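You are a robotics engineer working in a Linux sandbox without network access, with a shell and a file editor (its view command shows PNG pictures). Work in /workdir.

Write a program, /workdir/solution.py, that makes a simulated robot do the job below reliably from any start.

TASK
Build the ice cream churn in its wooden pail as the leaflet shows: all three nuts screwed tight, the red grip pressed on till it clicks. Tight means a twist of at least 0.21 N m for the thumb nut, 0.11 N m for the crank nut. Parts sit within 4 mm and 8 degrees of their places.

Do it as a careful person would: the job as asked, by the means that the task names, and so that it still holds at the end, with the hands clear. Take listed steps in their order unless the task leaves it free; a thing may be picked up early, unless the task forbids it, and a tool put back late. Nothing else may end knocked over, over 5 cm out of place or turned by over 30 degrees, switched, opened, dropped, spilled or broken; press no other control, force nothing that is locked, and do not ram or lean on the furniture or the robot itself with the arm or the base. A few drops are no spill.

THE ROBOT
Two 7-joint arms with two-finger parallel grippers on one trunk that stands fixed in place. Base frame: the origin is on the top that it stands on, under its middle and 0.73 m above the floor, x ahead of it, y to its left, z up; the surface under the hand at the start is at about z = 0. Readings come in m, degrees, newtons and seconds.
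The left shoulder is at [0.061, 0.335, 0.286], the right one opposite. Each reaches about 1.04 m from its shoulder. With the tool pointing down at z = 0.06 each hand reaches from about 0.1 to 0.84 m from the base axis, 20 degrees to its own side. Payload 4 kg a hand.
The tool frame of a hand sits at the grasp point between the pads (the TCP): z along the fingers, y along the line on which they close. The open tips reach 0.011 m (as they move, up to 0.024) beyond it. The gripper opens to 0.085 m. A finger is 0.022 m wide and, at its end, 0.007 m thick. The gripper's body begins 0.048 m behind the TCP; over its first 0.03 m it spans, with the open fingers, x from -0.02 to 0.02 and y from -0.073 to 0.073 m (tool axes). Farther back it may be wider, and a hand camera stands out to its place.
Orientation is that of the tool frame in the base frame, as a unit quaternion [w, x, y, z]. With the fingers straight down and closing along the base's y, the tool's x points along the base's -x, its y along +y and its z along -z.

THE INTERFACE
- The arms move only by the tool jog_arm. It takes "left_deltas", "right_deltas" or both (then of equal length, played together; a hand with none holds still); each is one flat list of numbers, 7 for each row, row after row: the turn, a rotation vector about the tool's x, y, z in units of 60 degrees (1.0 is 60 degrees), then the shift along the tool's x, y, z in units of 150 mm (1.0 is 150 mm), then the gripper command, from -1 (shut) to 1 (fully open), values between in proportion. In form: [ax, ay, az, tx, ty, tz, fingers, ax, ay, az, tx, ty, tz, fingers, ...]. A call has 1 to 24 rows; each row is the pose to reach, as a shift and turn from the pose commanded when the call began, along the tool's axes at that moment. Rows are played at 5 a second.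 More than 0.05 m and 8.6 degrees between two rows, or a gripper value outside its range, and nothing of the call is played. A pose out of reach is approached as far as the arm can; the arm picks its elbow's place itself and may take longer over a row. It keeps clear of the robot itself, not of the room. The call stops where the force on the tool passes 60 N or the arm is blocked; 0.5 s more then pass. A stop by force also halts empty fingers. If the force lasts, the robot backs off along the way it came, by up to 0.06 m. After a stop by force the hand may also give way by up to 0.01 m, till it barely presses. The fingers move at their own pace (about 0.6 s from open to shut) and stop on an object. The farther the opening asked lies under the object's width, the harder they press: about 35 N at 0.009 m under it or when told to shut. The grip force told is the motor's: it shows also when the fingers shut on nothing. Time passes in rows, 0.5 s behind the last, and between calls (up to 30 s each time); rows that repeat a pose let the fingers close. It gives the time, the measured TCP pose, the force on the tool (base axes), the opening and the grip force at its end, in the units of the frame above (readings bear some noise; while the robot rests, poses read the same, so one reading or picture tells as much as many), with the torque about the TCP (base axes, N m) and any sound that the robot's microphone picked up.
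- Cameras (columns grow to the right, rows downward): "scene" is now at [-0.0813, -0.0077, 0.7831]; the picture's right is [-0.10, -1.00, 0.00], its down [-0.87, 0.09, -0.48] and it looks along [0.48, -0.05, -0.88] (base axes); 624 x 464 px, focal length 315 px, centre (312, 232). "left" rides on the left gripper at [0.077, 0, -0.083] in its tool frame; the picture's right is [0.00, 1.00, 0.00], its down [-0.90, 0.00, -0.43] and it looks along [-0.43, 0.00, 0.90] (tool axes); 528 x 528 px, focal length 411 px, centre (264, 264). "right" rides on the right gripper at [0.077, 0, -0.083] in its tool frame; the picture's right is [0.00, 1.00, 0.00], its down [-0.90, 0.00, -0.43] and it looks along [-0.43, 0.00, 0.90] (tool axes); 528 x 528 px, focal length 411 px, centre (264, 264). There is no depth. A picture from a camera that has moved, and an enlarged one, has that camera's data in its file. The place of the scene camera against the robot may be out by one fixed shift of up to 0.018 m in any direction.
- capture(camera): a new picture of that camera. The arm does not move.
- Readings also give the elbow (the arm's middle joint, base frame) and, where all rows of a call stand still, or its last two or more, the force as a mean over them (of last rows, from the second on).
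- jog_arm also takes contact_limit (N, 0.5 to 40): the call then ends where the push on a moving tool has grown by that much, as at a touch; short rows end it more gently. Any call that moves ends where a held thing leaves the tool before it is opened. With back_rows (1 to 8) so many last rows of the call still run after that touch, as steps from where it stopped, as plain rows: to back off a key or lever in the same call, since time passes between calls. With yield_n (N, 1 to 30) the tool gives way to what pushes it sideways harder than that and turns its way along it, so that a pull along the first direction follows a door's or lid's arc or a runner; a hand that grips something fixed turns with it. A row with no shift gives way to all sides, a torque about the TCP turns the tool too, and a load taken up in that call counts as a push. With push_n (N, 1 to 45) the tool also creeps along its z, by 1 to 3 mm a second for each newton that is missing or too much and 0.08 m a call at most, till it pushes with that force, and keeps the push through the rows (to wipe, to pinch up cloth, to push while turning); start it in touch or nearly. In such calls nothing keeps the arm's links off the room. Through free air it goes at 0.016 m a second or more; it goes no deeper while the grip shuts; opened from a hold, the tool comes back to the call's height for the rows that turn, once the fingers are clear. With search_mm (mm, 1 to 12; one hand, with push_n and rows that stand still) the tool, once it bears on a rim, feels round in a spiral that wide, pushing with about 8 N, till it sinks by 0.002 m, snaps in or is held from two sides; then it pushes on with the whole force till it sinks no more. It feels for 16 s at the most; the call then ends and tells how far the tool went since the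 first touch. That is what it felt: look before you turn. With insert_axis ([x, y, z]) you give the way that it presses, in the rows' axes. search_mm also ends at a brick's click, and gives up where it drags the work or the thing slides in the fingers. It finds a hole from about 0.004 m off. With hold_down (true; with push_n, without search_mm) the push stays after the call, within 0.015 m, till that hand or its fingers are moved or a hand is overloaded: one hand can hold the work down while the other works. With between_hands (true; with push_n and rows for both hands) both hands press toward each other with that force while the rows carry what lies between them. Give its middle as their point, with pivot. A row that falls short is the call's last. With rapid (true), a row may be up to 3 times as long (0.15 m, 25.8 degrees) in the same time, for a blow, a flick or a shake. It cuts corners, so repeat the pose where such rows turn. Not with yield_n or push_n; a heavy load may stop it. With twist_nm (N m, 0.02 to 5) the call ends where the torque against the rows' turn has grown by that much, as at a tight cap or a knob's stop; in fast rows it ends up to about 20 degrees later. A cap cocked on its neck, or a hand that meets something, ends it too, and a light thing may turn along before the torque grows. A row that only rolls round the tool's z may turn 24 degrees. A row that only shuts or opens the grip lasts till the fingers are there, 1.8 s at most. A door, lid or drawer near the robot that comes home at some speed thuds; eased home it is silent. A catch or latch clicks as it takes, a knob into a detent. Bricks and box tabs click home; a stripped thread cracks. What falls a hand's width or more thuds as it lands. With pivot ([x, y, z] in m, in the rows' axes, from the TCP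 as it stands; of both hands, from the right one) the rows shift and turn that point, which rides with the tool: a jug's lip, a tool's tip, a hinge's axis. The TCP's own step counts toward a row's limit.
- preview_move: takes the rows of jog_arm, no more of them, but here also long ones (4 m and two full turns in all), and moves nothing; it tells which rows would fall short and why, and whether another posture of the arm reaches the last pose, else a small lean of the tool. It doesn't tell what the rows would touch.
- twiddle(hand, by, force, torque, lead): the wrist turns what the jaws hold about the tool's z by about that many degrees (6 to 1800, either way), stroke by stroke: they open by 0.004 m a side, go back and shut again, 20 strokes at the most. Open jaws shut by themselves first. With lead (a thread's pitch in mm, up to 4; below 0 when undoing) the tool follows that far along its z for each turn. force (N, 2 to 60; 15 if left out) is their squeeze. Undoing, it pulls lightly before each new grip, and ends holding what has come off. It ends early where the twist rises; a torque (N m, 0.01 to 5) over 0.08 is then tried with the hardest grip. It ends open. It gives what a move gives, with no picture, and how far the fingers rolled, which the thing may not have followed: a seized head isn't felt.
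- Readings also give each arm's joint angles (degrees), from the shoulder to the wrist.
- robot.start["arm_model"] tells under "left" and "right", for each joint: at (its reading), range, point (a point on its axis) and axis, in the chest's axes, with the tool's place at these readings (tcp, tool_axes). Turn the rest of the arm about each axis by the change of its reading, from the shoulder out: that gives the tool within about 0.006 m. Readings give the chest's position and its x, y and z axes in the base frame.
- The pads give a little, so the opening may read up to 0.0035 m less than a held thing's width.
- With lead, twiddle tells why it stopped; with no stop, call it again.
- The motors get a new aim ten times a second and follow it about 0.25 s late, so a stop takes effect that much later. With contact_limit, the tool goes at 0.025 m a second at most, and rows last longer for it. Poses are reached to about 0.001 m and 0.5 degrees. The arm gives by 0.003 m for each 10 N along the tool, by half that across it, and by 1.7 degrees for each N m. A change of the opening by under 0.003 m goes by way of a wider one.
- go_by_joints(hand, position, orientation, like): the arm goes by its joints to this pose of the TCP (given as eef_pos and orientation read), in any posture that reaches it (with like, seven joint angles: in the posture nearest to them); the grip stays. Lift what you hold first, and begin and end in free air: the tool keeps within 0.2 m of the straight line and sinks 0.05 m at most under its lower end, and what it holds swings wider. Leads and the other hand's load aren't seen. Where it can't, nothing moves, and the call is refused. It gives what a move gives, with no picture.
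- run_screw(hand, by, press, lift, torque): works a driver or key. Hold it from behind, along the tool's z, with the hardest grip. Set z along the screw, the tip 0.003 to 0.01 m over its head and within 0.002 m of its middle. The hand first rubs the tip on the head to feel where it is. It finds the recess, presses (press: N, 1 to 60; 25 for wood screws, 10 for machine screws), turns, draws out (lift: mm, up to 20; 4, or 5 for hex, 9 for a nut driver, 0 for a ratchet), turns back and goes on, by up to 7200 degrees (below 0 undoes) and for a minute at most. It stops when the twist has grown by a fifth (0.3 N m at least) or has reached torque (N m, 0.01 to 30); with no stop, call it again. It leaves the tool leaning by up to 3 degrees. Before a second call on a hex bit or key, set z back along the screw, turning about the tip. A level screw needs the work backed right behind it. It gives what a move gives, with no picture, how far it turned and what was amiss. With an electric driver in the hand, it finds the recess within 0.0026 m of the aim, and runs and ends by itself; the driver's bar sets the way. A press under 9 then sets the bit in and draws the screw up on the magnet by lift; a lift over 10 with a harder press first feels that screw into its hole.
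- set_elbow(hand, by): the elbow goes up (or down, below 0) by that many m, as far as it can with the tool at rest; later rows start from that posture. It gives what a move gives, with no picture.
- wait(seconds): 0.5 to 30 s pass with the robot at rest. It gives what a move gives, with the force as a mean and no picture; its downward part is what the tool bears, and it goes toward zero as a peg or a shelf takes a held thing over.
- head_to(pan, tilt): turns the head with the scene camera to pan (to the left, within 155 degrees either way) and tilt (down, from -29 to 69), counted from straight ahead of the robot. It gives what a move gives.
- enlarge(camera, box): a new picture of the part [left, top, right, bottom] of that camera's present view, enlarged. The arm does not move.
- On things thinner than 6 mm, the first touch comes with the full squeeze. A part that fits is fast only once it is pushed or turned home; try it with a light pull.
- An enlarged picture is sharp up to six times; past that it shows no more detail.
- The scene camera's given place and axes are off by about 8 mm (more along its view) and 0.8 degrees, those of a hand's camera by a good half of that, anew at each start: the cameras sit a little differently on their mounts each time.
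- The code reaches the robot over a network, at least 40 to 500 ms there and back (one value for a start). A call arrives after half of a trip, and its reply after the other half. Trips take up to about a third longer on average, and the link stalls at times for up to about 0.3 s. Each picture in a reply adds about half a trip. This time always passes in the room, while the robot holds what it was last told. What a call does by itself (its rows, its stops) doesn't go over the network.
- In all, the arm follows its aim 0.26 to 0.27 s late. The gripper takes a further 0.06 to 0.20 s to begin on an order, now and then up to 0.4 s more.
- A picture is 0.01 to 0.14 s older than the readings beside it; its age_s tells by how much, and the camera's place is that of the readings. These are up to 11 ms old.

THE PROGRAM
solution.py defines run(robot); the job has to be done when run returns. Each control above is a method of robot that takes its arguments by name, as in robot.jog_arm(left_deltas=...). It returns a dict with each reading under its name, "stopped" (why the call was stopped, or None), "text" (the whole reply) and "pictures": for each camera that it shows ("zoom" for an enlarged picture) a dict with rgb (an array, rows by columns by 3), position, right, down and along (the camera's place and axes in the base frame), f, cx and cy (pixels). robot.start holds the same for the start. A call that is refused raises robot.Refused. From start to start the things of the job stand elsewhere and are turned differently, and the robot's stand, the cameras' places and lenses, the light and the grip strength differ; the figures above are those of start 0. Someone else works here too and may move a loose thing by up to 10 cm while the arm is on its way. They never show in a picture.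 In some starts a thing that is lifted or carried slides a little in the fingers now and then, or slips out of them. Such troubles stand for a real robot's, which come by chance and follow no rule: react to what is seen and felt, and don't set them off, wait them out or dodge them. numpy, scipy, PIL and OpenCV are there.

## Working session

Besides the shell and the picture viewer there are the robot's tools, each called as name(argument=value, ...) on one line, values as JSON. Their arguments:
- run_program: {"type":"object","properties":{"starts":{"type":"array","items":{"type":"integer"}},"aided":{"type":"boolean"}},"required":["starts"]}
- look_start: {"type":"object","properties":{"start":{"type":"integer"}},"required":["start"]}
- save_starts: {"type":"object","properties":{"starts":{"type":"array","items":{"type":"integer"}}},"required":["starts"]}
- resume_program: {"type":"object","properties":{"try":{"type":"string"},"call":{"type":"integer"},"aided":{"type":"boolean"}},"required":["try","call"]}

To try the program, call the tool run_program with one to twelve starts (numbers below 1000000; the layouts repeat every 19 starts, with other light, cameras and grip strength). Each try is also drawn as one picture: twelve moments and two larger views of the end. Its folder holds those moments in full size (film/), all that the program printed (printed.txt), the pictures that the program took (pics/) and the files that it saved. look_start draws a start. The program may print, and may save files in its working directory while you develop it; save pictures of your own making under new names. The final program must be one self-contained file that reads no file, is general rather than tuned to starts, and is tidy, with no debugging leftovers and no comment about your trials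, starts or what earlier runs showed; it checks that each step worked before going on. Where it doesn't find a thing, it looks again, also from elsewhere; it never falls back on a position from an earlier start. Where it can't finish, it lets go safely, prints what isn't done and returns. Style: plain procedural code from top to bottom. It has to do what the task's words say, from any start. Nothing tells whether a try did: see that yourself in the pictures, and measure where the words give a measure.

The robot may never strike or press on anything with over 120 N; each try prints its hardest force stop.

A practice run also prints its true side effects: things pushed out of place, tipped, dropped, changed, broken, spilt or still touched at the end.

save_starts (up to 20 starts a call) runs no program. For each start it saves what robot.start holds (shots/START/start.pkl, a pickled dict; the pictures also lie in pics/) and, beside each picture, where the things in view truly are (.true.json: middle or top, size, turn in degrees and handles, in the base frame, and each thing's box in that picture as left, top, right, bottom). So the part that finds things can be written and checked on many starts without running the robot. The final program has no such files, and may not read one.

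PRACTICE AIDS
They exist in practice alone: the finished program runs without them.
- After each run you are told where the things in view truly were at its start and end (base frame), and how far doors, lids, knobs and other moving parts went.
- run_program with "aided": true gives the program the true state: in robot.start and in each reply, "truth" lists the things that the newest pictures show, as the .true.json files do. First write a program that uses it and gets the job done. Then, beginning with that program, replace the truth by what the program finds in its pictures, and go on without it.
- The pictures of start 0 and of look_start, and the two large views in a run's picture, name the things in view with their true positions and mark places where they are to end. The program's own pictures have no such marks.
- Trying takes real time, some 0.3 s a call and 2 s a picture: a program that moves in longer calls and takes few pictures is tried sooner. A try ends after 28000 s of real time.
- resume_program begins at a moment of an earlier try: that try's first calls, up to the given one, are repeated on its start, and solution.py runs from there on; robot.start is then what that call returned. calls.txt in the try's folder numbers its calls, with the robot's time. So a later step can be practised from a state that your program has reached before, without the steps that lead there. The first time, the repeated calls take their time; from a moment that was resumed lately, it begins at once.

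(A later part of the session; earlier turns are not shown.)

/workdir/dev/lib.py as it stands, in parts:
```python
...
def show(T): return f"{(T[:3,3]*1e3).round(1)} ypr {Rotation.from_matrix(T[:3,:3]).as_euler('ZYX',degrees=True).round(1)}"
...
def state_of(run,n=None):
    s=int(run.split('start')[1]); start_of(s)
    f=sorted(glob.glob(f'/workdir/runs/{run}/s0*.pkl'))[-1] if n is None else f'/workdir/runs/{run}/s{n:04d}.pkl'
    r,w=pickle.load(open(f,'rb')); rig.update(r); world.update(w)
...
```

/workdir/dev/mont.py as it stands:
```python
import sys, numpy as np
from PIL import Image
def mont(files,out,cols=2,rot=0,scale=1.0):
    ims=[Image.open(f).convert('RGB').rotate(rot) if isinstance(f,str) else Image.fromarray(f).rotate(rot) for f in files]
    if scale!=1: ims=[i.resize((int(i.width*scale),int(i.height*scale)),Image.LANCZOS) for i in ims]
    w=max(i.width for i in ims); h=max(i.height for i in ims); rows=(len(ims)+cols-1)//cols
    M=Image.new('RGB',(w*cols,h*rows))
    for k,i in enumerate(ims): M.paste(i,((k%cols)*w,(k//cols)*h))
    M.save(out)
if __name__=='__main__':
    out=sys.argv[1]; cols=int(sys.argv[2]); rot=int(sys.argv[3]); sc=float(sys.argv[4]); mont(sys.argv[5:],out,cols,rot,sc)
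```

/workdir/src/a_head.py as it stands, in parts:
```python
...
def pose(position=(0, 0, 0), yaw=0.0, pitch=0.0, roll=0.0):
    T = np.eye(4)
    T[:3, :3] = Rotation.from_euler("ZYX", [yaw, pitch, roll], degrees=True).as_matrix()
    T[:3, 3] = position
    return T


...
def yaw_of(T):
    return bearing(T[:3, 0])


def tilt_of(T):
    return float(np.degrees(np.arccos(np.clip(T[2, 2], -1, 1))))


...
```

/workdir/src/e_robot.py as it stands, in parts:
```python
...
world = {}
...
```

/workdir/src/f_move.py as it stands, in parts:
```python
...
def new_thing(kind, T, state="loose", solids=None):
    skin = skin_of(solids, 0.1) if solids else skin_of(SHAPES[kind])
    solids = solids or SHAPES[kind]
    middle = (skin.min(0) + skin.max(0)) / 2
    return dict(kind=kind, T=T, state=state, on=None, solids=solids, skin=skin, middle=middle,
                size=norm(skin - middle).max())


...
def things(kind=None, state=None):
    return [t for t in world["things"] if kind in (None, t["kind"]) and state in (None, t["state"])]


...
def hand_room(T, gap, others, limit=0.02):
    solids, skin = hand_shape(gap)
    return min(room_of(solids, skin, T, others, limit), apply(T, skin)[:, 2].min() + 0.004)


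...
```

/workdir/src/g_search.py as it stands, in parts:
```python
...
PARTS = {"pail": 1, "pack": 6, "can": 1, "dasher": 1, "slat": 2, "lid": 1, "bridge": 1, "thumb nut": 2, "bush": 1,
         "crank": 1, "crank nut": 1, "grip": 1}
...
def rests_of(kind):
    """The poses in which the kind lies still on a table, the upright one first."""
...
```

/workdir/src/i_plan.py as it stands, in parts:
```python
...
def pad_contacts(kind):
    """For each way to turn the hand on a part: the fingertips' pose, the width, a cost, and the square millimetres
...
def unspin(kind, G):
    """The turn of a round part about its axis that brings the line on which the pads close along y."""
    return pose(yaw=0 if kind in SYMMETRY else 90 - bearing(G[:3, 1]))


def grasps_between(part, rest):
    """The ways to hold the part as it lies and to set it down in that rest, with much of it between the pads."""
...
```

```bash
cd /workdir; cat src/a_head.py src/b_parts.py; dev/dl 040_start100 150 | head -90
```

```text
"""Builds the ice cream churn in its pail, step by step as the leaflet shows.

Lengths are in metres and angles in degrees. A pose is a 4 x 4 matrix in the base frame.
"""
import collections
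import functools
import itertools

import cv2
import numpy as np
from scipy.ndimage import gaussian_filter
from scipy.optimize import least_squares
from scipy.spatial import ConvexHull
from scipy.spatial.transform import Rotation

# ---------------------------------------------------------------- poses

UP = np.array([0.0, 0.0, 1.0])


def pose(position=(0, 0, 0), yaw=0.0, pitch=0.0, roll=0.0):
    T = np.eye(4)
    T[:3, :3] = Rotation.from_euler("ZYX", [yaw, pitch, roll], degrees=True).as_matrix()
    T[:3, 3] = position
    return T


def twist(x):
    """The pose made of the shift x[:3] and the rotation vector x[3:] (radians)."""
    T = np.eye(4)
    T[:3, :3] = Rotation.from_rotvec(x[3:6]).as_matrix()
    T[:3, 3] = x[:3]
    return T


def inverse(T):
    return np.linalg.inv(T)


def apply(T, points):
    return np.asarray(points, float) @ T[:3, :3].T + T[:3, 3]


def shifted(T, by):
    out = T.copy()
    out[:3, 3] += by
    return out


def raised(T, height):
    return shifted(T, height * UP)


def norm(v):
    return np.linalg.norm(v, axis=-1)


def wrap(angle, period=360.0):
    return (angle + period / 2) % period - period / 2


def bearing(v):
    return float(np.degrees(np.arctan2(v[1], v[0])))


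def yaw_of(T):
    return bearing(T[:3, 0])


def tilt_of(T):
    return float(np.degrees(np.arccos(np.clip(T[2, 2], -1, 1))))


def turn_between(A, B):
    return float(np.degrees(Rotation.from_matrix(A[:3, :3].T @ B[:3, :3]).magnitude()))


def apart(A, B):
    return float(norm(A[:3, 3] - B[:3, 3]))


# ---------------------------------------------------------------- the parts
# Sizes are written in millimetres. A part's frame is at the middle of its foot, z up.
# show names the edges that pictures are expected to have: top, bottom, sides, hole's top, hole's low end.


def box(x, y, length, width, z0, z1, show="tbs"):
    return dict(kind="box", x=x / 1e3, y=y / 1e3, a=length / 2e3, b=width / 2e3, z0=z0 / 1e3, z1=z1 / 1e3, show=show)


def drum(x, y, across, z0, z1, show="tbs", bore=0.0, top=None):
    return dict(kind="drum", x=x / 1e3, y=y / 1e3, r=across / 2e3, top=(top or across) / 2e3, bore=bore / 2e3,
                z0=z0 / 1e3, z1=z1 / 1e3, show=show)


PAIL = [drum(0, 0, 179.5, 0, 92, "th", bore=162), drum(0, 0, 170, 0, 12, ""), drum(0, 0, 107, 12, 26, "thl", bore=100)]
for side in (-1, 1):
    PAIL += [box(101 * side, 0, 23, 37.3, 0, 149.8), drum(101 * side, 0, 7.8, 149.8, 177, "bs"),
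             drum(101 * side, 0, 7.8, 177, 178.3, "t", top=5.8)]
DASHER = [drum(0, 0, 14, 8, 154, "ts"), box(0, 0, 11, 7, 154, 170.5, "sb"), drum(0, 0, 5.6, 170.5, 184.5, "s"),
          drum(0, 0, 5.6, 184.5, 186, "t", top=4), box(0, 0, 10, 90, 0, 8.3),
          box(0, 0, 38, 10, 65, 74, "t"), box(0, 0, 38, 10, 0, 16, "")]
for side in (-1, 1):
    DASHER += [box(31.7 * side, 0, 25.8, 14, 64.5, 74.5), box(31.7 * side, 0, 25.8, 14, 0, 16.5, "ts")]
SHAPES = {
    "pail": PAIL,
    "pack": [box(0, 0, 44.6, 20.6, 0, 90), drum(0, 0, 14, 90, 95)],
    "can": [drum(0, 0, 96.6, 4, 108.3, "tbshl", bore=93), drum(0, 0, 96.6, 0, 4, "b")],
    "dasher": DASHER,
    "holder": [box(0, 0, 48, 80, 0, 28.3)],
    "slat": [box(0, 0, 19.7, 4.2, 0, 92)],
    "lid": [drum(0, 0, 106, 0, 11), drum(0, 0, 29.7, 11, 27, "tbsh", bore=15.5)],
    "bridge": [box(0, 0, 240, 37.7, 0, 15), drum(0, 0, 21.4, 15, 15, "t"),
               drum(101, 0, 9.4, 15, 15, "t"), drum(-101, 0, 9.4, 15, 15, "t")],
    "thumb nut": [drum(0, 0, 28.9, 5.8, 18.2, "tbsh", bore=9), drum(0, 0, 16, 0, 5.8, "bsl", bore=9)],
    "bush": [drum(0, 0, 29.9, 12.7, 19, "tbsh", bore=15), drum(0, 0, 18, 0, 12.7, "bs", bore=15)],
    "crank": [box(0, 0, 27.8, 25.7, 0, 15.5), box(43.6, 0, 59.4, 17.5, 0, 9), box(0, 0, 12, 8, 15.5, 15.5, "t"),
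              drum(62, 0, 7.9, 9, 45, "bs"), drum(62, 0, 7.9, 45, 46, "t", top=5.5)],
    "crank nut": [drum(0, 0, 27.4, 5.8, 18.8), drum(0, 0, 26, 18.8, 21.8, "t", top=22),
                  drum(0, 0, 22, 21.8, 24, "", top=11), drum(0, 0, 16, 0, 5.8, "bsl", bore=6)],
    "grip": [drum(0, 0, 17.3, 0, 24, "bs", top=24), drum(0, 0, 24, 24, 37.3, "ts"),
             drum(0, 0, 24, 37.3, 42.7, "ts", top=20), drum(0, 0, 20, 42.7, 45.8, "", top=10)],
    "rack": [box(0, 0, 192, 48.5, 0, 33)] + [box(x, 0, 3, 10, 33, 101, "s") for x in range(-80, 81, 32)],
    "mould": [drum(0, 0, 23, 0, 50, "bs", top=36), drum(0, 0, 42, 50, 53, "t"), drum(0, 0, 38, 53, 76, "tsh", bore=32)],
}


def reach_of_tips(gap):
    """How far the fingertips lie beyond the TCP at this opening."""
    return 0.024 - 0.0572 * (0.9945 - np.sqrt(1 - (gap / 0.1144 - 0.1045) ** 2))


def hand_solids(gap):
    """The gripper and wrist in the tool frame; the pads come first."""
    g, t = gap * 500, reach_of_tips(gap) * 1000
    solids = [box(0, side * (g + 3.5), 22, 7, t - 38, t) for side in (-1, 1)]
    for side in (-1, 1):
        elbow = 48 - 0.35 * g
        solids += [box(0, side * (g + 11), 22, 8, t - 40, t - 6), box(0, side * (g + 19.5), 36, 33, t - 58, t - 39),
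                   box(0, side * (g + 3 + elbow / 2), 38, elbow, -50, t - 58)]
    return solids + [box(0, 0, 40, 128 + 0.6 * g, -104, -48), drum(0, 0, 78, -260, -103),
                     box(-45, 0, 23, 40, -121, -85), box(82, 0, 37, 27, -121, -86), box(50, 0, 30, 12, -128, -104),
                     box(55, 0, 50, 96, -173, -145)]


[32 79s] PLAN dasher right 0 g [-0 -0 159] [90 -0 0] to [256 32 0] [150 0 0] (38, 80, 0, 0, 0.0) (22, 128, 0, 0, 0.0)
[42 127s] DROP dasher [430 -71 169] [164 0 17]
[51 138s] hint dasher 0 [455 21 45] [163 0 103]
[58 164s] close dasher v 54 0 [455 21 45] [163 0 103]
[58 164s] PLAN dasher left 13 g [0 19 148] [90 75 -0] to [431 -192 0] [0 0 0] (38, 121, 0, 0, 1.4) (22, 198, 0, 0, 0.0)
[83 241s] SWUNG 13
[91 258s] RECOVERED dasher 1 128
[91 258s] PLAN bush right 0 g [0 -0 37] [150 -0 -0] to [256 32 0] [90 0 0] (54, 174, 0, 0, 0.0) (38, 128, 0, 0, 0.0)
[101 294s] DROP bush [391 -135 169] [124 -19 -11]
[111 306s] hint pack 0 [391 -328 0] [-70 0 0]
[117 326s] close pack v 113 0 [391 -328 0] [108 0 0]
[117 326s] hint pack 0 [429 -433 46] [-63 -47 0]
[117 326s] hint bush 0 [477 42 19] [-60 0 180]
[124 356s] close bush v 120 0 [477 42 19] [-70 0 -180]
[133 369s] hint pack 0 [417 -427 0] [144 0 0]
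[139 391s] close pack v 135 0 [417 -427 0] [-36 0 0]
[139 391s] hint bridge 0 [344 -475 0] [164 0 0]
[145 409s] close bridge v 141 0 [344 -475 -0] [164 -0 1]
[145 409s] TROUBLE the bush cannot be reached
[152 443s] hint bush 0 [477 42 19] [-110 0 -180]
[158 463s] close bush v 154 0 [477 42 19] [-30 0 180]
[158 463s] TROUBLE the bush cannot be reached
[166 487s] hint bush 0 [477 42 19] [160 0 -180]
[172 503s] close bush v 168 0 [477 42 19] [-130 0 180]
[172 503s] TROUBLE the bush cannot be reached
[180 528s] hint bush 0 [477 42 19] [-20 0 180]
[186 548s] close bush v 182 0 [477 42 19] [110 0 180]
[186 548s] TROUBLE the bush cannot be reached
[193 571s] hint bush 0 [477 41 19] [-70 0 -180]
[199 587s] close bush v 195 0 [477 42 19] [170 0 180]
[199 587s] TROUBLE the bush cannot be reached
[207 614s] hint bush 0 [478 42 19] [160 0 -180]
[213 633s] close bush v 209 0 [477 42 19] [-130 0 180]
[213 633s] TROUBLE the bush cannot be reached
[221 658s] hint bush 0 [477 42 19] [70 0 180]
[227 676s] close bush v 223 0 [477 42 19] [120 0 180]
[227 676s] TROUBLE the bush cannot be reached
[227 676s] FAILED bush 380
[228 693s] PLAN crank nut right 0 g [-0 -0 28] [90 -0 0] to [256 32 0] [150 0 0] (52, 115, 0, 0, 0.0) (36, 128, 0, 0, 0.0)
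[233 706s] TROUBLE in drop the crank nut is not where it was
[241 715s] hint pack 0 [466 -632 0] [18 0 0]
[247 734s] close pack v 243 0 [466 -631 0] [-160 0 0]
[247 734s] hint crank nut 0 [432 -643 -1] [-177 4 -6]
[253 762s] close crank nut v 249 0 [431 -644 0] [180 0 0]
[253 762s] RECOVERED crank nut 0 56
[253 762s] PLAN grip right 0 g [0 -0 45] [105 -0 0] to [256 32 0] [135 0 0] (48, 80, 0, 0, 0.3) (32, 128, 0, 0, 0.0)
[262 789s] DROP grip [169 -496 186] [-42 -10 -44]
[272 800s] hint grip 0 [244 -387 8] [-124 82 -0]
[278 821s] close grip v 274 0 [244 -387 8] [-124 82 0]
[278 821s] PLAN bridge right 0 g [-0 0 25] [-0 -0 0] to [481 32 0] [-120 0 0] (62, 199, 0, 0, 0.5) (46, 206, 0, 0, 0.1)
[302 880s] PLAN grip right 9 g [10 -0 49] [180 -30 0] to [181 -617 0] [-60 0 0] (48, 200, 0, 25, 2.5) (32, 66, 0, 0, 0.0)
[321 927s] RECOVERED grip 2 135
[321 927s] PLAN crank right 4 g [11 -0 27] [180 -30 0] to [181 -492 0] [-60 0 0] (50, 80, 0, 0, 2.0) (34, 198, 0, 0, 0.4)
[327 939s] TROUBLE in drop the crank is not where it was
[335 948s] hint crank 0 [90 -498 0] [-117 0 0]
[341 967s] close crank v 337 0 [90 -499 -0] [-117 0 0]
[341 967s] RECOVERED crank 0 28
[341 967s] PLAN slat right 1 g [2 -0 104] [180 -0 0] to [356 -492 8] [-30 0 0] (29, 112, 0, 0, 1.1) (10, 190, 0, 0, 0.0)
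[350 999s] DROP slat [278 -54 124] [153 -20 0]
[360 1010s] hint slat 0 [367 -98 9] [153 90 0]
[366 1029s] close slat v 362 1 [285 -57 9] [-26 90 0]
[366 1029s] PLAN pack right 0 g [0 -0 97] [180 -0 0] to [356 -492 0] [-30 0 0] (46, 206, 0, 0, 0.0) (30, 198, 0, 0, 0.0)
[382 1078s] PLAN slat right 12 g [-15 0 87] [180 45 0] to [350 15 8] [4 0 0] (19, 128, 0, 0, 4.7) (10, 120, 0, 0, 0.8)
[396 1105s] SWUNG 7
[398 1115s] refused go_by_joints right [92 28 -0 141 -82 -55 12] [array([84., 15., -3., 117., -16., 10., -38]), array([-15., 1., 5., 81., 0., 98., 0])
[414 1140s] TROUBLE the slat is not where it was
[424 1160s] hint slat 0 [363 -71 2] [-126 0 90]
[430 1178s] close slat v 426 1 [290 -15 2] [53 0 90]
[430 1178s] hint slat 0 [348 55 8] [5 0 0]
[436 1199s] close slat v 432 0 [348 55 8] [4 0 0]
[436 1199s] hint bridge 0 [479 38 11] [58 0 39]
[443 1220s] close bridge v 439 0 [478 38 12] [-121 0 -39]
[443 1220s] DRAG bridge right [480 31 54] [-140 -0 0] [415 7 54] [-140 -0 0] 0.1
[449 1253s] TROUBLE the bridge had to be dragged
[457 1262s] hint bridge 0 [450 21 27] [-125 -1 136]
[463 1286s] close bridge v 459 0 [447 18 23] [-125 -0 138]
[463 1286s] DRAG bridge right [440 18 58] [-140 -0 0] [506 42 58] [-140 -0 0] 0.1
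[469 1311s] TROUBLE the bridge had to be dragged
[477 1321s] hint bridge 0 [442 21 15] [54 0 180]
[483 1339s] close bridge v 479 0 [439 24 12] [54 -0 40]
[483 1339s] DRAG bridge right [445 25 53] [-140 -0 0] [419 3 53] [-140 -0 0] 0.1
[489 1365s] TROUBLE the bridge had to be dragged
[497 1376s] hint bridge 0 [426 20 11] [-128 0 -37]
[503 1398s] close bridge v 499 0 [433 14 23] [-127 0 140]
[503 1398s] DRAG bridge right [426 14 58] [-140 -0 0] [492 38 58] [-140 -0 0] 0.1
[509 1424s] TROUBLE the bridge had to be dragged
[517 1433s] hint bridge 0 [426 20 12] [52 -0 42]
[523 1453s] close bridge v 519 0 [434 14 23] [-128 -0 140]
[523 1453s] DRAG bridge right [427 14 58] [-140 -0 0] [492 38 58] [-140 -0 0] 0.1
[529 1478s] TROUBLE the bridge had to be dragged
```

```bash
cd /workdir; cat dev/lib.py; cat dev/t40.py; for r in 107:335:441 110:60:172 106:90:198; do IFS=: read s a b <<< "$r"; echo == $s; dev/dl 040_start$s 110 | awk -v a=$a -v b=$b '{n=substr($1,2)+0; if (n>=a && n<=b) print}' | grep -v hint | head -12; done
```

```text
import pickle,sys,glob,json,time,os
import numpy as np
for f in sorted(glob.glob('/workdir/src/*.py')): exec(compile(open(f).read(),f,'exec'))
sys.path.insert(0,'/workdir/dev')
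from mont import mont
def say(*a): print(*a)
def load(f):
    v=pickle.load(open(f,'rb'))
    if v['rgb'].ndim<3: v['rgb']=cv2.imdecode(v['rgb'],1)
    return v
def views_of(d): return [load(f) for f in sorted(glob.glob(f'/workdir/runs/{d}/v*.pkl'))]
NAMES={'churn pail':'pail','freezer pack':'pack','scraper slat':'slat','churn can':'can','churn dasher':'dasher','can lid':'lid','churn bridge':'bridge','bearing bush':'bush','churn crank':'crank','thumb nut':'thumb nut','crank nut':'crank nut','crank grip':'grip'}
def truth_of(s):
    out={}
    for d in glob.glob('/workdir/shots/*'):
        if int(d.split('/')[-1])%19!=s%19: continue
        for f in glob.glob(d+'/pics/*.true.json'):
            for t in json.load(open(f))['things']:
                if t['name'] in NAMES:
                    k=NAMES[t['name']]; T=pose((*t['centre'][:2],t['foot_top_z'][0]),t['yaw'])
                    if k=='crank': T=T@pose((-0.0297,0,0))
                    out[(k,tuple(t['centre']))]=(k,T)
    return list(out.values())
def start_of(s):
    class R: start=pickle.load(open(f'/workdir/shots/{s%19}/start.pkl','rb')); Refused=RuntimeError
    connect(R); return R
def show(T): return f"{(T[:3,3]*1e3).round(1)} ypr {Rotation.from_matrix(T[:3,:3]).as_euler('ZYX',degrees=True).round(1)}"
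def overlay(view,items,blockers=(),spacing=0.002,scale=1,colour=(255,0,255)):
    im=cv2.resize(view['rgb'],None,fx=scale,fy=scale,interpolation=cv2.INTER_CUBIC).copy()
    for solids,T in items:
        P,_=visible_edges(view,solids,T,blockers,spacing)
        for u in project(view,apply(T,P))[0]: cv2.circle(im,tuple(int(round(x)) for x in (u+0.5)*scale-0.5),0,colour,-1)
    return im
def state_of(run,n=None):
    s=int(run.split('start')[1]); start_of(s)
    f=sorted(glob.glob(f'/workdir/runs/{run}/s0*.pkl'))[-1] if n is None else f'/workdir/runs/{run}/s{n:04d}.pkl'
    r,w=pickle.load(open(f,'rb')); rig.update(r); world.update(w)
def view_of(run,n,things_too=True):
    v=load(f'/workdir/runs/{run}/v{n:04d}.pkl')
    if things_too: world['things']=[new_thing(k,T,s,so) for k,s,T,so in v['things']]
    rig['now']=v['now']; return v
exec(open('/workdir/dev/lib.py').read())
for run,n in (('039_start83',243),('039_start85',167)):
    state_of(run,n); part=things('can')[0]; t0=time.time()
    print(show(part['T']), bearing(part['T'][:3,2]))
    p=plan_dragging(part); print(time.time()-t0)
    if p:
        print(p['hand'],show(p['way'][0]@POINTING_DOWN),show(p['way'][-1]@POINTING_DOWN),p['top'],p['swivel'])
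        part['T']=p['way'][-1]@inverse(p['way'][0])@part['T']; q=plan_setting_down(part); print(q and (q['cost'],q['hand']))
== 107
[335 899s] close slat v 331 1 [476 92 8] [174 0 0]
[335 899s] RECOVERED slat 0 37
[335 899s] PLAN bush right 0 g [-0 0 37] [-60 -0 -0] to [399 147 0] [-60 0 0] (54, 80, 0, 0, 0.0) (38, 128, 0,
[342 913s] TROUBLE in drop the bush is not properly between the fingers
[357 950s] close bush v 353 0 [476 -5 19] [170 0 180]
[357 950s] TROUBLE the bush cannot be reached
[371 996s] close bush v 367 0 [475 -5 19] [-110 0 -180]
[371 996s] TROUBLE the bush cannot be reached
[385 1041s] close bush v 381 0 [476 -6 19] [-120 0 -180]
[385 1041s] TROUBLE the bush cannot be reached
[399 1083s] close bush v 395 0 [475 -6 19] [80 0 180]
[399 1083s] TROUBLE the bush cannot be reached
== 110
[75 220s] PLAN bush right 10 g [13 -0 24] [-0 60 0] to [437 -550 0] [-120 0 0] (54, 80, 0, -25, 1.9) (38, 115,
[92 274s] TROUBLE the bush has slipped out
[106 304s] close bush v 102 0 [382 -558 19] [110 0 180]
[106 304s] PLAN lid right 0 g [0 -0 43] [135 -0 -0] to [237 -50 0] [105 0 0] (53, 110, 0, 0, 0.0) (37, 206, 0,
[113 333s] TROUBLE the lid is not properly between the fingers
[127 365s] close lid v 123 0 [308 -593 0] [180 0 0]
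[127 365s] PLAN lid right 0 g [-0 0 43] [-45 -0 0] to [237 -50 0] [-75 0 0] (53, 110, 0, 0, 0.0) (37, 206, 0, 
[145 417s] TROUBLE the bush cannot be reached
[159 464s] close bush v 155 0 [382 -558 19] [50 0 180]
[159 464s] TROUBLE the bush cannot be reached
[172 503s] close bush v 168 0 [382 -557 19] [-100 0 -180]
[172 503s] TROUBLE the bush cannot be reached
== 106
[90 236s] TROUBLE not found: can
[90 236s] FAILED can 114
[90 236s] PLAN bush right 0 g [0 -0 37] [150 -0 -0] to [530 -568 0] [0 0 0] (54, 112, 0, 0, 0.0) (38, 198, 0, 
[98 273s] DROP bush [427 -449 200] [115 -22 -13]
[114 304s] close bush v 110 0 [353 -464 19] [-60 0 180]
[114 304s] TROUBLE the bush cannot be reached
[128 344s] close bush v 124 0 [353 -464 19] [-150 0 -180]
[128 344s] TROUBLE the bush cannot be reached
[142 383s] close bush v 138 0 [353 -464 19] [-140 0 -180]
[142 383s] TROUBLE the bush cannot be reached
[156 421s] close bush v 152 0 [353 -463 19] [100 0 180]
[156 421s] TROUBLE the bush cannot be reached
```

```bash
cd /workdir; ls runs/040_start100/s0*.pkl | tr '\n' ' ' | sed 's#runs/040_start100/##g'; cat > dev/t44.py <<'E'
exec(open('/workdir/dev/lib.py').read())
state_of('040_start106',114)
for k in PARTS:
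    print(k,[(round(tilt_of(r)),round(yaw_of(r))) for r in rests_of(k)])
part=things('bush')[0]; print(show(part['T']))
for rest in rests_of('bush'):
  for r in (rest, rest@pose(yaw=180)):
    g=grasps_between(part,r); print(round(tilt_of(r)),len(g),[(round(tilt_of(part['T']@x.hold)),round(tilt_of(r@unspin('bush',x.hold)@x.hold)),x.width) for x in g[:4]])
E
python3 dev/t44.py
```

```text
s0058.pkl s0145.pkl s0158.pkl s0172.pkl s0186.pkl s0199.pkl s0213.pkl s0227.pkl s0278.pkl s0302.pkl s0366.pkl s0382.pkl s0414.pkl s0443.pkl s0449.pkl s0463.pkl s0469.pkl s0483.pkl s0489.pkl s0503.pkl s0509.pkl s0523.pkl s0529.pkl s0569.pkl s0578.pkl s0602.pkl s0626.pkl s0697.pkl pail [(0, 0), (90, -90), (90, 90), (90, 90), (90, 90), (90, 90), (90, 90), (90, 90), (135, 90), (90, 0), (180, 180)]
pack [(0, 0), (90, 90), (90, 151), (162, 0)]
can [(0, 0), (90, 12), (180, 180)]
dasher [(0, 0), (103, -83), (103, -97), (103, 90), (90, 0), (180, 180)]
slat [(0, 0), (90, 90), (90, 0), (180, 180)]
lid [(0, 0), (180, 180), (90, -19)]
bridge [(0, 0), (180, 180), (90, 90), (90, 0)]
thumb nut [(0, 0), (180, 180), (42, 0), (90, 3)]
bush [(0, 0), (180, 180), (65, 0), (90, 2)]
crank [(0, 0), (90, 90), (90, -90), (157, 0), (90, 151), (102, 180), (90, 0)]
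crank nut [(0, 0), (180, 180), (90, 5), (46, 0)]
grip [(0, 0), (82, 0), (180, 180)]Traceback (most recent call last):
  File "/workdir/dev/t44.py", line 5, in <module>
    part=things('bush')[0]; print(show(part['T']))
         ~~~~~~~~~~~~~~^^^
IndexError: list index out of range
```

```bash
cd /workdir; cat > dev/t44.py <<'E'
exec(open('/workdir/dev/lib.py').read())
state_of('040_start106',114)
part=new_thing('bush',pose((0.353,-0.464,0.019),-60,0,180)); world['things'].append(part)
for rest in rests_of('bush'):
  for r in (rest, rest@pose(yaw=180)):
    g=grasps_between(part,r); print(round(tilt_of(r)),len(g),[(round(tilt_of(part['T']@x.hold)),round(tilt_of(r@unspin('bush',x.hold)@x.hold)),x.width) for x in g[:4]])
for tips,width,cost,touch in pad_contacts('bush')[::2][:40]: print(width, round(tilt_of(tips)), touch.max(), end=' | ')
E
python3 dev/t44.py; cat src/f_move.py | sed -n 1,110p
```

```text
0 0 []
0 0 []
180 1200 [(90, 90, np.float64(0.03)), (90, 90, np.float64(0.03)), (90, 90, np.float64(0.03)), (90, 90, np.float64(0.03))]
180 1200 [(90, 90, np.float64(0.03)), (90, 90, np.float64(0.03)), (90, 90, np.float64(0.03)), (90, 90, np.float64(0.03))]
65 360 [(150, 95, np.float64(0.03)), (150, 95, np.float64(0.03)), (150, 95, np.float64(0.03)), (150, 95, np.float64(0.03))]
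65 360 [(90, 155, np.float64(0.03)), (90, 155, np.float64(0.03)), (90, 155, np.float64(0.03)), (90, 155, np.float64(0.03))]
90 648 [(180, 90, np.float64(0.03)), (180, 90, np.float64(0.03)), (180, 90, np.float64(0.03)), (180, 90, np.float64(0.03))]
90 648 [(90, 180, np.float64(0.03)), (90, 180, np.float64(0.03)), (90, 180, np.float64(0.03)), (90, 180, np.float64(0.03))]
0.03 180 104.0 | 0.03 150 102.0 | 0.03 120 100.0 | 0.03 90 98.5 | 0.03 60 100.0 | 0.03 30 102.0 | 0.03 0 104.0 | 0.03 30 102.0 | 0.03 60 100.0 | 0.03 90 98.5 | 0.03 120 100.0 | 0.03 150 102.0 | 0.03 180 104.0 | 0.03 150 102.0 | 0.03 120 100.0 | 0.03 90 98.5 | 0.03 60 100.0 | 0.03 30 102.0 | 0.03 0 104.0 | 0.03 30 102.0 | 0.03 60 100.0 | 0.03 90 98.5 | 0.03 120 100.0 | 0.03 150 102.0 | 0.018 180 0.0 | 0.018 150 0.0 | 0.018 120 77.5 | 0.018 90 136.0 | 0.018 60 115.0 | 0.018 30 117.0 | 0.018 0 125.0 | 0.018 30 117.0 | 0.018 60 115.0 | 0.018 90 136.0 | 0.018 120 77.5 | 0.018 150 0.0 | 0.018 180 0.0 | 0.018 150 0.0 | 0.018 120 77.5 | 0.018 90 136.0 | # ---------------------------------------------------------------- keeping clear of things


def skin_of(solids, spacing=0.004):
    """Points along all edges of the solids, with further rings up the round ones."""
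    whole = [dict(s, show="tbsh" if s.get("bore") else "tbs") for s in solids if s["z1"] > s["z0"]]
    rings = [dict(s, z1=z, show="t") for s in whole if s["kind"] == "drum" for z in np.arange(s["z0"], s["z1"], 0.012)[1:]]
    return edges_of(whole + rings, np.array([9.0, 0, 0]), spacing)[0]


def new_thing(kind, T, state="loose", solids=None):
    skin = skin_of(solids, 0.1) if solids else skin_of(SHAPES[kind])
    solids = solids or SHAPES[kind]
    middle = (skin.min(0) + skin.max(0)) / 2
    return dict(kind=kind, T=T, state=state, on=None, solids=solids, skin=skin, middle=middle,
                size=norm(skin - middle).max())


def set_pose(thing, T):
    """Gives the thing a new pose, and takes along all that sits on it."""
    for rider in world["things"]:
        if rider["on"] is thing:
            set_pose(rider, T @ inverse(thing["T"]) @ rider["T"])
    thing["T"] = T


def spun(thing, T, yaw):
    """The pose T of the thing, turned about the upright through its middle."""
    middle = apply(T, thing["middle"])
    return pose(middle, yaw) @ shifted(T, -middle)


def things(kind=None, state=None):
    return [t for t in world["things"] if kind in (None, t["kind"]) and state in (None, t["state"])]


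def middle_of(thing):
    return apply(thing["T"], thing["middle"])


def standing(*but):
    """All things that stand in a known place, but for those named."""
    return [t for t in world["things"] if t["state"] not in ("held", "lost") and not any(t is b for b in but)]


def hand_shape(gap):
    key = round(gap, 3)
    if key not in rig.setdefault("shapes", {}):
        solids = hand_solids(key)
        rig["shapes"][key] = solids, np.vstack([skin_of(solids[:4], 0.005), skin_of(solids[4:], 0.014)])
    return rig["shapes"][key]


def room_of(solids, skin, T, others, limit):
    """How far a shape at T stays from the other things, up to limit."""
    points = apply(T, skin)
    low, high = points.min(0) - limit, points.max(0) + limit
    room, near = limit, [np.zeros((0, 3))]
    for thing in others:
        middle = middle_of(thing)
        if norm(np.clip(middle, low, high) - middle) < thing["size"]:
            close = points[norm(points - middle) < thing["size"] + limit]
            if len(close):
                room = min(room, distance_to(thing["solids"], apply(inverse(thing["T"]), close)).min())
                near.append(apply(thing["T"], thing["skin"]))
    near = np.vstack(near)
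    near = near[((near > low) & (near < high)).all(1)]
    return min(room, distance_to(solids, apply(inverse(T), near)).min()) if len(near) else room


def hand_room(T, gap, others, limit=0.02):
    solids, skin = hand_shape(gap)
    return min(room_of(solids, skin, T, others, limit), apply(T, skin)[:, 2].min() + 0.004)


def balls_of(hand, q):
    """Balls (x, y, z, radius) that cover the arm with its hand."""
    grip = apply(forward(hand, q)[0], [(0, 0, -0.02), (0.02, 0, -0.09), (0.02, 0, -0.16)])
    return np.vstack([arm_balls(hand, q), np.c_[grip, (0.06, 0.085, 0.075)]])


def between(a, b):
    return (norm(a[:, None, :3] - b[:, :3]) - a[:, 3:] - b[:, 3]).min()


def arm_room(hand, q, gap):
    """How far the arm and its hand stay from the robot's fixed parts and each other, and the arm from all things."""
    balls, T = arm_balls(hand, q), forward(hand, q)[0]
    skin = apply(T, hand_shape(gap)[1][::3])
    skin = np.c_[skin, np.zeros(len(skin))]
    whole = np.vstack([balls, skin])
    rooms = [between(whole, POLE), between(skin, balls[:7]), distance_to(column_of(hand), skin).min(),
             (distance_to(TRUNK + column_of(other(hand)), whole) - whole[:, 3]).min(), balls[2:, 2].min() - 0.06]
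    rooms += [(distance_to(t["solids"], apply(inverse(t["T"]), balls[2:, :3])) - balls[2:, 3]).min()
              for t in standing() if t["size"] > 0.06]
    return min(rooms)


def posture_for(hand, poses, gap):
    """The easiest swivel of the elbow with which the arm takes all these poses, and its cost; or None."""
    for swivel in (0, -25, 25, -50, 50):
        qs = [joints_for(hand, T, swivel) for T in poses]
        if any(q is None for q in qs):
            return None
        slack = min(joint_room(hand, q) for q in qs)
        if slack > 4 and np.ptp(qs, axis=0)[:6].max() < 90 and np.ptp(qs, axis=0)[6] < 200:
            room = min(arm_room(hand, q, gap) for q in qs)
            if room > 0.012:
                return swivel, abs(swivel) / 20 + max(0, 20 - slack) / 6 + max(0, 0.05 - room) * 60
    return None
```

```bash
cd /workdir; cat > dev/t44.py <<'E'
exec(open('/workdir/dev/lib.py').read())
state_of('040_start106',114)
part=new_thing('bush',pose((0.353,-0.464,0.019),-60,0,180)); world['things'].append(part)
for rest in rests_of('bush')[2:]:
  for r in (rest, rest@pose(yaw=180)):
    g=grasps_between(part,r); seen=set()
    for x in g:
        a,b=part['T']@x.hold, r@unspin('bush',x.hold)@x.hold
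        k=(round(tilt_of(a)),round(tilt_of(b)),round(x.width*1e3),round(x.cost,1),round(hand_room(a,x.gaps[1],[])*1e3,1),round(hand_room(b,x.width+0.008,[])*1e3,1))
        if k not in seen: seen.add(k); print(round(tilt_of(r)),k)
E
python3 dev/t44.py
```

```text
65 (150, 95, 30, np.float64(5.8), np.float64(6.1), np.float64(-74.6))
65 (135, 110, 30, np.float64(5.8), np.float64(5.6), np.float64(-42.0))
65 (120, 125, 30, np.float64(5.7), np.float64(5.3), np.float64(-5.2))
65 (105, 140, 30, np.float64(4.3), np.float64(-11.3), np.float64(5.1))
65 (105, 140, 30, np.float64(8.5), np.float64(-11.4), np.float64(11.8))
65 (90, 155, 30, np.float64(3.3), np.float64(-40.5), np.float64(5.3))
65 (90, 155, 30, np.float64(4.1), np.float64(-40.5), np.float64(9.3))
65 (90, 155, 30, np.float64(8.7), np.float64(-40.5), np.float64(15.7))
65 (150, 95, 18, np.float64(3.9), np.float64(11.1), np.float64(-74.5))
65 (150, 95, 18, np.float64(4.2), np.float64(11.0), np.float64(-72.4))
65 (135, 110, 18, np.float64(4.9), np.float64(11.0), np.float64(-41.7))
65 (120, 125, 18, np.float64(4.8), np.float64(10.9), np.float64(-5.8))
65 (105, 140, 18, np.float64(4.3), np.float64(-4.5), np.float64(4.9))
65 (90, 155, 18, np.float64(3.3), np.float64(-34.5), np.float64(5.0))
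65 (90, 155, 18, np.float64(3.6), np.float64(-34.5), np.float64(6.4))
65 (90, 155, 30, np.float64(3.3), np.float64(-84.5), np.float64(5.3))
65 (90, 155, 30, np.float64(4.1), np.float64(-84.5), np.float64(9.3))
65 (90, 155, 30, np.float64(8.7), np.float64(-84.5), np.float64(15.7))
65 (105, 140, 30, np.float64(4.3), np.float64(-53.5), np.float64(5.1))
65 (105, 140, 30, np.float64(8.5), np.float64(-53.7), np.float64(11.8))
65 (120, 125, 30, np.float64(5.7), np.float64(-18.2), np.float64(5.7))
65 (135, 110, 30, np.float64(5.8), np.float64(5.6), np.float64(-1.0))
65 (150, 95, 30, np.float64(5.8), np.float64(6.1), np.float64(-30.8))
65 (90, 155, 18, np.float64(3.3), np.float64(-78.5), np.float64(5.0))
65 (90, 155, 18, np.float64(3.6), np.float64(-78.5), np.float64(6.4))
65 (105, 140, 18, np.float64(4.3), np.float64(-46.7), np.float64(4.9))
65 (120, 125, 18, np.float64(4.8), np.float64(-11.9), np.float64(4.6))
65 (135, 110, 18, np.float64(4.9), np.float64(11.0), np.float64(-0.7))
65 (150, 95, 18, np.float64(3.9), np.float64(11.1), np.float64(-30.7))
65 (150, 95, 18, np.float64(4.2), np.float64(11.0), np.float64(-28.6))
90 (180, 90, 30, np.float64(3.2), np.float64(6.1), np.float64(-81.6))
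90 (180, 90, 30, np.float64(3.3), np.float64(6.6), np.float64(-81.6))
90 (165, 105, 30, np.float64(3.9), np.float64(6.0), np.float64(-52.8))
90 (150, 120, 30, np.float64(4.6), np.float64(5.8), np.float64(-17.4))
90 (135, 135, 30, np.float64(4.7), np.float64(5.6), np.float64(5.7))
90 (120, 150, 30, np.float64(4.4), np.float64(5.2), np.float64(6.1))
90 (120, 150, 30, np.float64(4.7), np.float64(5.3), np.float64(8.3))
90 (105, 165, 30, np.float64(3.7), np.float64(-11.5), np.float64(7.9))
90 (105, 165, 30, np.float64(4.3), np.float64(-11.3), np.float64(12.6))
90 (105, 165, 30, np.float64(8.5), np.float64(-11.4), np.float64(19.8))
90 (90, 180, 30, np.float64(3.3), np.float64(-40.5), np.float64(12.7))
90 (90, 180, 30, np.float64(4.1), np.float64(-40.5), np.float64(17.7))
90 (90, 180, 30, np.float64(8.7), np.float64(-40.5), 20.0)
90 (180, 90, 18, np.float64(3.2), np.float64(11.8), np.float64(-81.6))
90 (180, 90, 18, np.float64(4.5), np.float64(18.8), np.float64(-81.6))
90 (165, 105, 18, np.float64(3.3), np.float64(11.4), np.float64(-52.4))
90 (165, 105, 18, np.float64(4.4), np.float64(16.0), np.float64(-50.2))
90 (150, 120, 18, np.float64(3.4), np.float64(11.4), np.float64(-17.5))
90 (150, 120, 18, np.float64(4.2), np.float64(11.0), np.float64(-9.7))
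90 (135, 135, 18, np.float64(3.4), np.float64(11.0), np.float64(5.4))
90 (135, 135, 18, np.float64(4.2), np.float64(11.4), np.float64(10.0))
90 (120, 150, 18, np.float64(3.3), np.float64(10.8), np.float64(5.6))
90 (120, 150, 18, np.float64(3.9), np.float64(10.7), np.float64(11.5))
90 (105, 165, 18, np.float64(3.2), np.float64(-5.3), np.float64(8.4))
90 (105, 165, 18, np.float64(3.8), np.float64(-4.9), np.float64(13.9))
90 (90, 180, 18, np.float64(3.1), np.float64(-34.5), np.float64(13.8))
90 (90, 180, 18, np.float64(3.6), np.float64(-34.5), np.float64(17.3))
90 (90, 180, 30, np.float64(3.3), np.float64(-84.5), np.float64(12.7))
90 (90, 180, 30, np.float64(4.1), np.float64(-84.5), np.float64(17.7))
90 (90, 180, 30, np.float64(8.7), np.float64(-84.5), 20.0)
90 (105, 165, 30, np.float64(3.7), np.float64(-53.7), np.float64(7.9))
90 (105, 165, 30, np.float64(4.3), np.float64(-53.5), np.float64(12.6))
90 (105, 165, 30, np.float64(8.5), np.float64(-53.7), np.float64(19.8))
90 (120, 150, 30, np.float64(4.4), np.float64(-18.3), np.float64(6.1))
90 (120, 150, 30, np.float64(4.7), np.float64(-18.2), np.float64(8.3))
90 (135, 135, 30, np.float64(4.7), np.float64(5.6), np.float64(5.7))
90 (150, 120, 30, np.float64(4.6), np.float64(5.8), np.float64(5.7))
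90 (165, 105, 30, np.float64(3.9), np.float64(6.0), np.float64(-10.6))
90 (180, 90, 30, np.float64(3.2), np.float64(6.1), np.float64(-37.6))
90 (180, 90, 30, np.float64(3.3), np.float64(6.6), np.float64(-37.6))
90 (90, 180, 18, np.float64(3.1), np.float64(-78.5), np.float64(13.8))
90 (90, 180, 18, np.float64(3.6), np.float64(-78.5), np.float64(17.3))
90 (105, 165, 18, np.float64(3.2), np.float64(-47.6), np.float64(8.4))
90 (105, 165, 18, np.float64(3.8), np.float64(-47.1), np.float64(13.9))
90 (120, 150, 18, np.float64(3.3), np.float64(-12.0), np.float64(5.6))
90 (120, 150, 18, np.float64(3.9), np.float64(-12.1), np.float64(11.5))
90 (135, 135, 18, np.float64(3.4), np.float64(11.0), np.float64(5.4))
90 (135, 135, 18, np.float64(4.2), np.float64(11.4), np.float64(10.0))
90 (150, 120, 18, np.float64(3.4), np.float64(11.4), np.float64(5.1))
90 (150, 120, 18, np.float64(4.2), np.float64(11.0), np.float64(12.9))
90 (165, 105, 18, np.float64(3.3), np.float64(11.4), np.float64(-10.2))
90 (165, 105, 18, np.float64(4.4), np.float64(16.0), np.float64(-7.9))
90 (180, 90, 18, np.float64(3.2), np.float64(11.8), np.float64(-37.6))
90 (180, 90, 18, np.float64(4.5), np.float64(18.8), np.float64(-37.6))
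```

```bash
cd /workdir; cat > dev/dr <<'E'
#!/bin/sh
# dr run from to [width]
/workdir/dev/dl $1 ${4:-130} | awk -v a=$2 -v b=$3 '{n=substr($1,2)+0; if (n>=a && n<=b) print}' | grep -v "hint" | sed -E 's/^\[([0-9]+) [0-9]+s\]/\1/'
E
chmod +x dev/dr; dev/dr 040_start107 151 314; echo; dev/dr 040_start109 196 353; echo; dev/dr 040_start110 218 393
```

```text
151 close crank v 147 0 [370 -398 0] [-154 0 0]
151 RECOVERED crank 0 31
151 PLAN dasher right 0 g [0 -0 159] [135 -0 -0] to [424 -27 0] [90 0 0] (38, 120, 0, 0, 0.0) (22, 198, 0, 0, 0.0)
160 DROP dasher [447 78 207] [-27 35 45]
176 close dasher v 172 0 [386 -42 42] [-164 27 -104]
182 close slat v 178 0 [485 131 8] [168 0 0]
182 PLAN slat right 11 g [0 24 82] [90 75 -0] to [334 -479 2] [60 0 90] (44, 112, 0, 0, 2.0) (28, 66, 0, 0, 0.7)
196 refused go_by_joints right [34 7 -0 95 42 23 -30] [array([21., 16., -2., 106., 84., -51., -61]), array([-16., 1., 5., 8
208 DRAG dasher right [402 -91 66] [-140 -20 0] [367 -30 66] [-140 -20 0] 0.1
215 TROUBLE the dasher had to be dragged
229 close dasher v 225 0 [352 17 42] [-164 27 -104]
229 DRAG dasher right [370 -29 64] [-140 -0 0] [352 0 64] [-140 -0 0] 0.1
235 TROUBLE the dasher had to be dragged
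249 close dasher v 245 0 [336 47 42] [-163 27 -104]
249 PLAN can right 0 g [41 -23 118] [60 -0 0] to [474 -52 0] [150 0 0] (28, 198, 0, 0, 0.0) (9, 198, 0, 0, 0.0)
265 PLAN can right 0 g [45 -12 118] [75 -0 0] to [249 -52 0] [165 0 0] (28, 115, 0, 0, 0.0) (9, 198, 0, 0, 0.0)
282 PLAN can right 0 g [45 -12 118] [75 -0 0] to [474 -27 0] [135 0 0] (28, 198, 0, 0, 0.0) (9, 198, 0, 0, 0.0)
298 PLAN can right 0 g [47 -0 118] [90 -0 0] to [249 -52 0] [150 0 0] (28, 115, 0, 0, 0.0) (9, 198, 0, 0, 0.0)
314 FAILED dasher 413
314 PLAN slat right 0 g [-2 0 104] [-0 -0 0] to [299 97 8] [-120 0 0] (29, 80, 0, 0, 0.3) (10, 120, 0, 0, 0.0)

196 close bush v 192 0 [294 229 0] [0 0 0]
196 RECOVERED bush 0 39
196 PLAN dasher right 1 g [0 -0 159] [150 -0 -0] to [375 -183 0] [60 0 0] (38, 120, 0, 0, 1.2) (22, 198, 0, 0, 0.0)
207 refused go_by_joints right [62 28 -0 73 19 57 137] [array([51., 54., -1., 25., 1., 100., 1]), array([-19., -16., 1., 95
209 DROP dasher [490 212 179] [-121 23 14]
230 close dasher v 226 0 [671 307 42] [12 27 -104]
230 PLAN dasher left 9 g [-6 -11 132] [60 -45 0] to [450 142 0] [-150 0 0] (38, 80, 0, 0, 0.1) (22, 198, 0, 0, 0.0)
235 TROUBLE the dasher is not where it was
249 close dasher v 245 0 [671 307 42] [12 27 -104]
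249 PLAN dasher left 9 g [-6 -11 132] [60 -45 0] to [450 142 0] [-150 0 0] (38, 80, 0, 0, 0.1) (22, 198, 0, 0, 0.0)
254 TROUBLE the dasher is not where it was
268 close dasher v 264 0 [671 307 42] [12 27 -104]
268 PLAN dasher left 9 g [-6 -11 132] [60 -45 0] to [450 142 0] [-150 0 0] (38, 80, 0, 0, 0.1) (22, 198, 0, 0, 0.0)
273 TROUBLE the dasher is not where it was
287 close dasher v 283 0 [671 307 42] [12 27 -104]
287 PLAN dasher left 9 g [-6 -11 132] [60 -45 0] to [450 142 0] [-150 0 0] (38, 80, 0, 0, 0.1) (22, 198, 0, 0, 0.0)
293 TROUBLE the dasher is not where it was
307 close dasher v 303 0 [671 307 42] [12 27 -104]
307 PLAN dasher left 9 g [-6 -11 132] [60 -45 0] to [450 142 0] [-150 0 0] (38, 80, 0, 0, 0.1) (22, 198, 0, 0, 0.0)
313 TROUBLE the dasher is not where it was
327 close dasher v 323 0 [671 307 42] [12 27 -104]
327 PLAN dasher left 9 g [-6 -11 132] [60 -45 0] to [450 142 0] [-150 0 0] (38, 80, 0, 0, 0.1) (22, 198, 0, 0, 0.0)
333 TROUBLE the dasher is not where it was
347 close dasher v 343 0 [671 307 42] [12 27 -104]
347 PLAN dasher left 9 g [-6 -11 132] [60 -45 0] to [450 142 0] [-150 0 0] (38, 80, 0, 0, 0.1) (22, 198, 0, 0, 0.0)
353 TROUBLE the dasher is not where it was
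353 FAILED dasher 412

218 close crank v 214 0 [270 -474 0] [-70 0 0]
218 RECOVERED crank 1 84
218 PLAN dasher right 0 g [0 -0 159] [120 -0 0] to [387 -100 0] [90 0 0] (38, 115, 0, 0, 0.0) (22, 198, 0, 0, 0.0)
226 DROP dasher [381 -188 171] [-61 -12 -21]
242 close dasher v 238 0 [542 32 42] [41 -27 -104]
242 PLAN dasher right 9 g [9 -16 148] [120 -75 0] to [387 -100 0] [-150 0 0] (38, 80, 0, 0, 1.2) (22, 198, 0, 0, 0.0)
248 TROUBLE the dasher is not where it was
265 close dasher v 261 0 [542 32 42] [41 -27 -104]
265 PLAN dasher right 9 g [9 -16 148] [120 -75 0] to [387 -575 0] [-90 0 0] (38, 80, 0, 0, 1.4) (22, 115, 0, 0, 0.0)
274 TROUBLE the dasher is not where it was
291 close dasher v 287 0 [542 32 42] [41 -27 -104]
291 PLAN dasher right 9 g [9 -16 148] [120 -75 0] to [387 -100 0] [-150 0 0] (38, 80, 0, 0, 1.4) (22, 198, 0, 0, 0.0)
297 TROUBLE the dasher is not where it was
314 close dasher v 310 0 [542 32 42] [41 -27 -104]
314 PLAN dasher right 9 g [9 -16 148] [120 -75 0] to [387 -100 0] [-150 0 0] (38, 80, 0, 0, 1.3) (22, 198, 0, 0, 0.0)
320 TROUBLE the dasher is not where it was
337 close dasher v 333 0 [542 32 42] [41 -27 -104]
337 PLAN dasher right 9 g [9 -16 148] [120 -75 0] to [387 -100 0] [-150 0 0] (38, 80, 0, 0, 1.3) (22, 198, 0, 0, 0.0)
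343 TROUBLE the dasher is not where it was
360 close dasher v 356 0 [542 32 42] [41 -27 -104]
360 PLAN dasher right 9 g [9 -16 148] [120 -75 0] to [362 -100 0] [-150 0 0] (38, 80, 0, 0, 1.4) (22, 198, 0, 0, 0.0)
370 TROUBLE the dasher is not where it was
387 close dasher v 383 0 [542 32 42] [41 -27 -104]
387 PLAN dasher right 9 g [9 -16 148] [120 -75 0] to [362 -100 0] [-150 0 0] (38, 80, 0, 0, 1.3) (22, 198, 0, 0, 0.0)
393 TROUBLE the dasher is not where it was
393 FAILED dasher 491
```

```bash
cd /workdir; grep -E '^\[(23[0-5]|250|251|252|253|254) ' runs/040_start109/log.txt | cut -c1-170; echo; grep -E '^\[(24[2-8]|27[0-4]) ' runs/040_start110/log.txt | cut -c1-170; sed -n '/^235\b/p;/^234\b/p' runs/040_start109/calls.txt | cut -c1-300; cat dev/ov.py
```

```text
[230 600s] close dasher v 226 0.96 [671.7 307.2  42.8] ypr [  12.4   27.5 -104.2]
[230 600s] FOUND dasher loose [671.7 307.2  42.8] ypr [  12.4   27.5 -104.2]
[230 600s] STATE aside
[230 600s] PLAN dasher left 9.6 at [671.7 307.2  42.8] ypr [  12.4   27.5 -104.2] grasp [ -6.8 -11.8 132.8] ypr [ 60. -45.   0.] to [450. 142.   0.] ypr [-150.    0.    0
[233 610s]   refit dasher v 233 [-1.05 -0.05] -0.1 sup 0.89 seen 0.89
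[234 615s]    < jog_arm {'contact_limit': 6} stopped in row 20 (left hand): the force on the tool changed by as much as was asked; the commanded pose now lies on the row'
[234 615s]   lower 80 ends [ 1.   0.3 17.9] F [0.4 0.1 0.5] True
[235 616s] TROUBLE the dasher is not where it was
[235 616s] STATE trouble
[252 666s]   refit dasher v 252 [-0.98 -0.65] -0.1 sup 0.88 seen 0.87
[253 671s]    < jog_arm {'contact_limit': 6} stopped in row 20 (left hand): the force on the tool changed by as much as was asked; the commanded pose now lies on the row'
[253 671s]   lower 80 ends [ 1.   0.1 17.3] F [ 0.4 -0.7  1.6] True
[254 672s] TROUBLE the dasher is not where it was
[254 672s] STATE trouble

[242 692s] close dasher v 238 0.95 [542.4  32.7  42.8] ypr [  41.1  -27.5 -104.2]
[242 692s] FOUND dasher loose [542.4  32.7  42.8] ypr [  41.1  -27.5 -104.2]
[242 692s] STATE aside
[242 692s] PLAN dasher right 9.0 at [542.4  32.7  42.8] ypr [  41.1  -27.5 -104.2] grasp [  9.7 -16.9 148.5] ypr [120. -75.   0.] to [ 387.5 -100.9    0. ] ypr [-150.    
[246 713s]   refit dasher v 246 [ 0.04 -0.39] -0.1 sup 0.93 seen 0.89
[246 713s]   refit thumb nut v 246 [-0.12  0.84] 0.0 sup 0.98 seen 0.98
[247 717s]    < jog_arm {'contact_limit': 6} stopped in row 15 (right hand): the force on the tool changed by as much as was asked; the commanded pose now lies on the row
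[247 717s]   lower 80 ends [-0.1  1.4 40.2] F [0.2 0.  0.6] True
[248 718s] TROUBLE the dasher is not where it was
[248 718s] STATE trouble
[272 789s]   refit dasher v 272 [-0.24  0.08] -0.0 sup 0.93 seen 0.89
[272 789s]   refit thumb nut v 272 [-0.37  0.17] 0.0 sup 0.98 seen 0.95
[273 793s]    < jog_arm {'contact_limit': 6} stopped in row 15 (right hand): the force on the tool changed by as much as was asked; the commanded pose now lies on the row
[273 793s]   lower 80 ends [-0.3  1.  39.8] F [-0.3  0.2  0. ] True
[274 794s] TROUBLE the dasher is not where it was
[274 794s] STATE trouble
234 614.9 s jog_arm
235 615.8 s jog_arm
"ov.py run cols scale n[:kind,kind] ... -> view/a.png with the believed things overlaid"
exec(open('/workdir/dev/lib.py').read())
run=sys.argv[1]; ims=[]
for a in sys.argv[4:]:
    n,_,kinds=a.partition(':'); r=run
    if '/' in n: r,n=n.split('/')
    v=load(f'/workdir/runs/{r}/v{int(n):04d}.pkl'); th=[(k,s,T,so or SHAPES[k]) for k,s,T,so in v['things']]
    im=v['rgb'].copy()
    for k,s,T,so in th:
        if k in kinds.replace('_',' ').split(','):
            P,_=visible_edges(v,so,T,[(o,U) for _,_,U,o in th if U is not T],0.002)
            for u in project(v,apply(T,P))[0]: cv2.circle(im,tuple(int(round(x)) for x in u),1,(255,0,255),-1)
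    if v['camera']!='scene': im=im[::-1,::-1].copy()
    cv2.putText(im,n,(4,24),0,0.8,(255,255,0),2); ims.append(im)
mont(ims,'/workdir/view/a.png',int(sys.argv[2]),0,float(sys.argv[3]))
```

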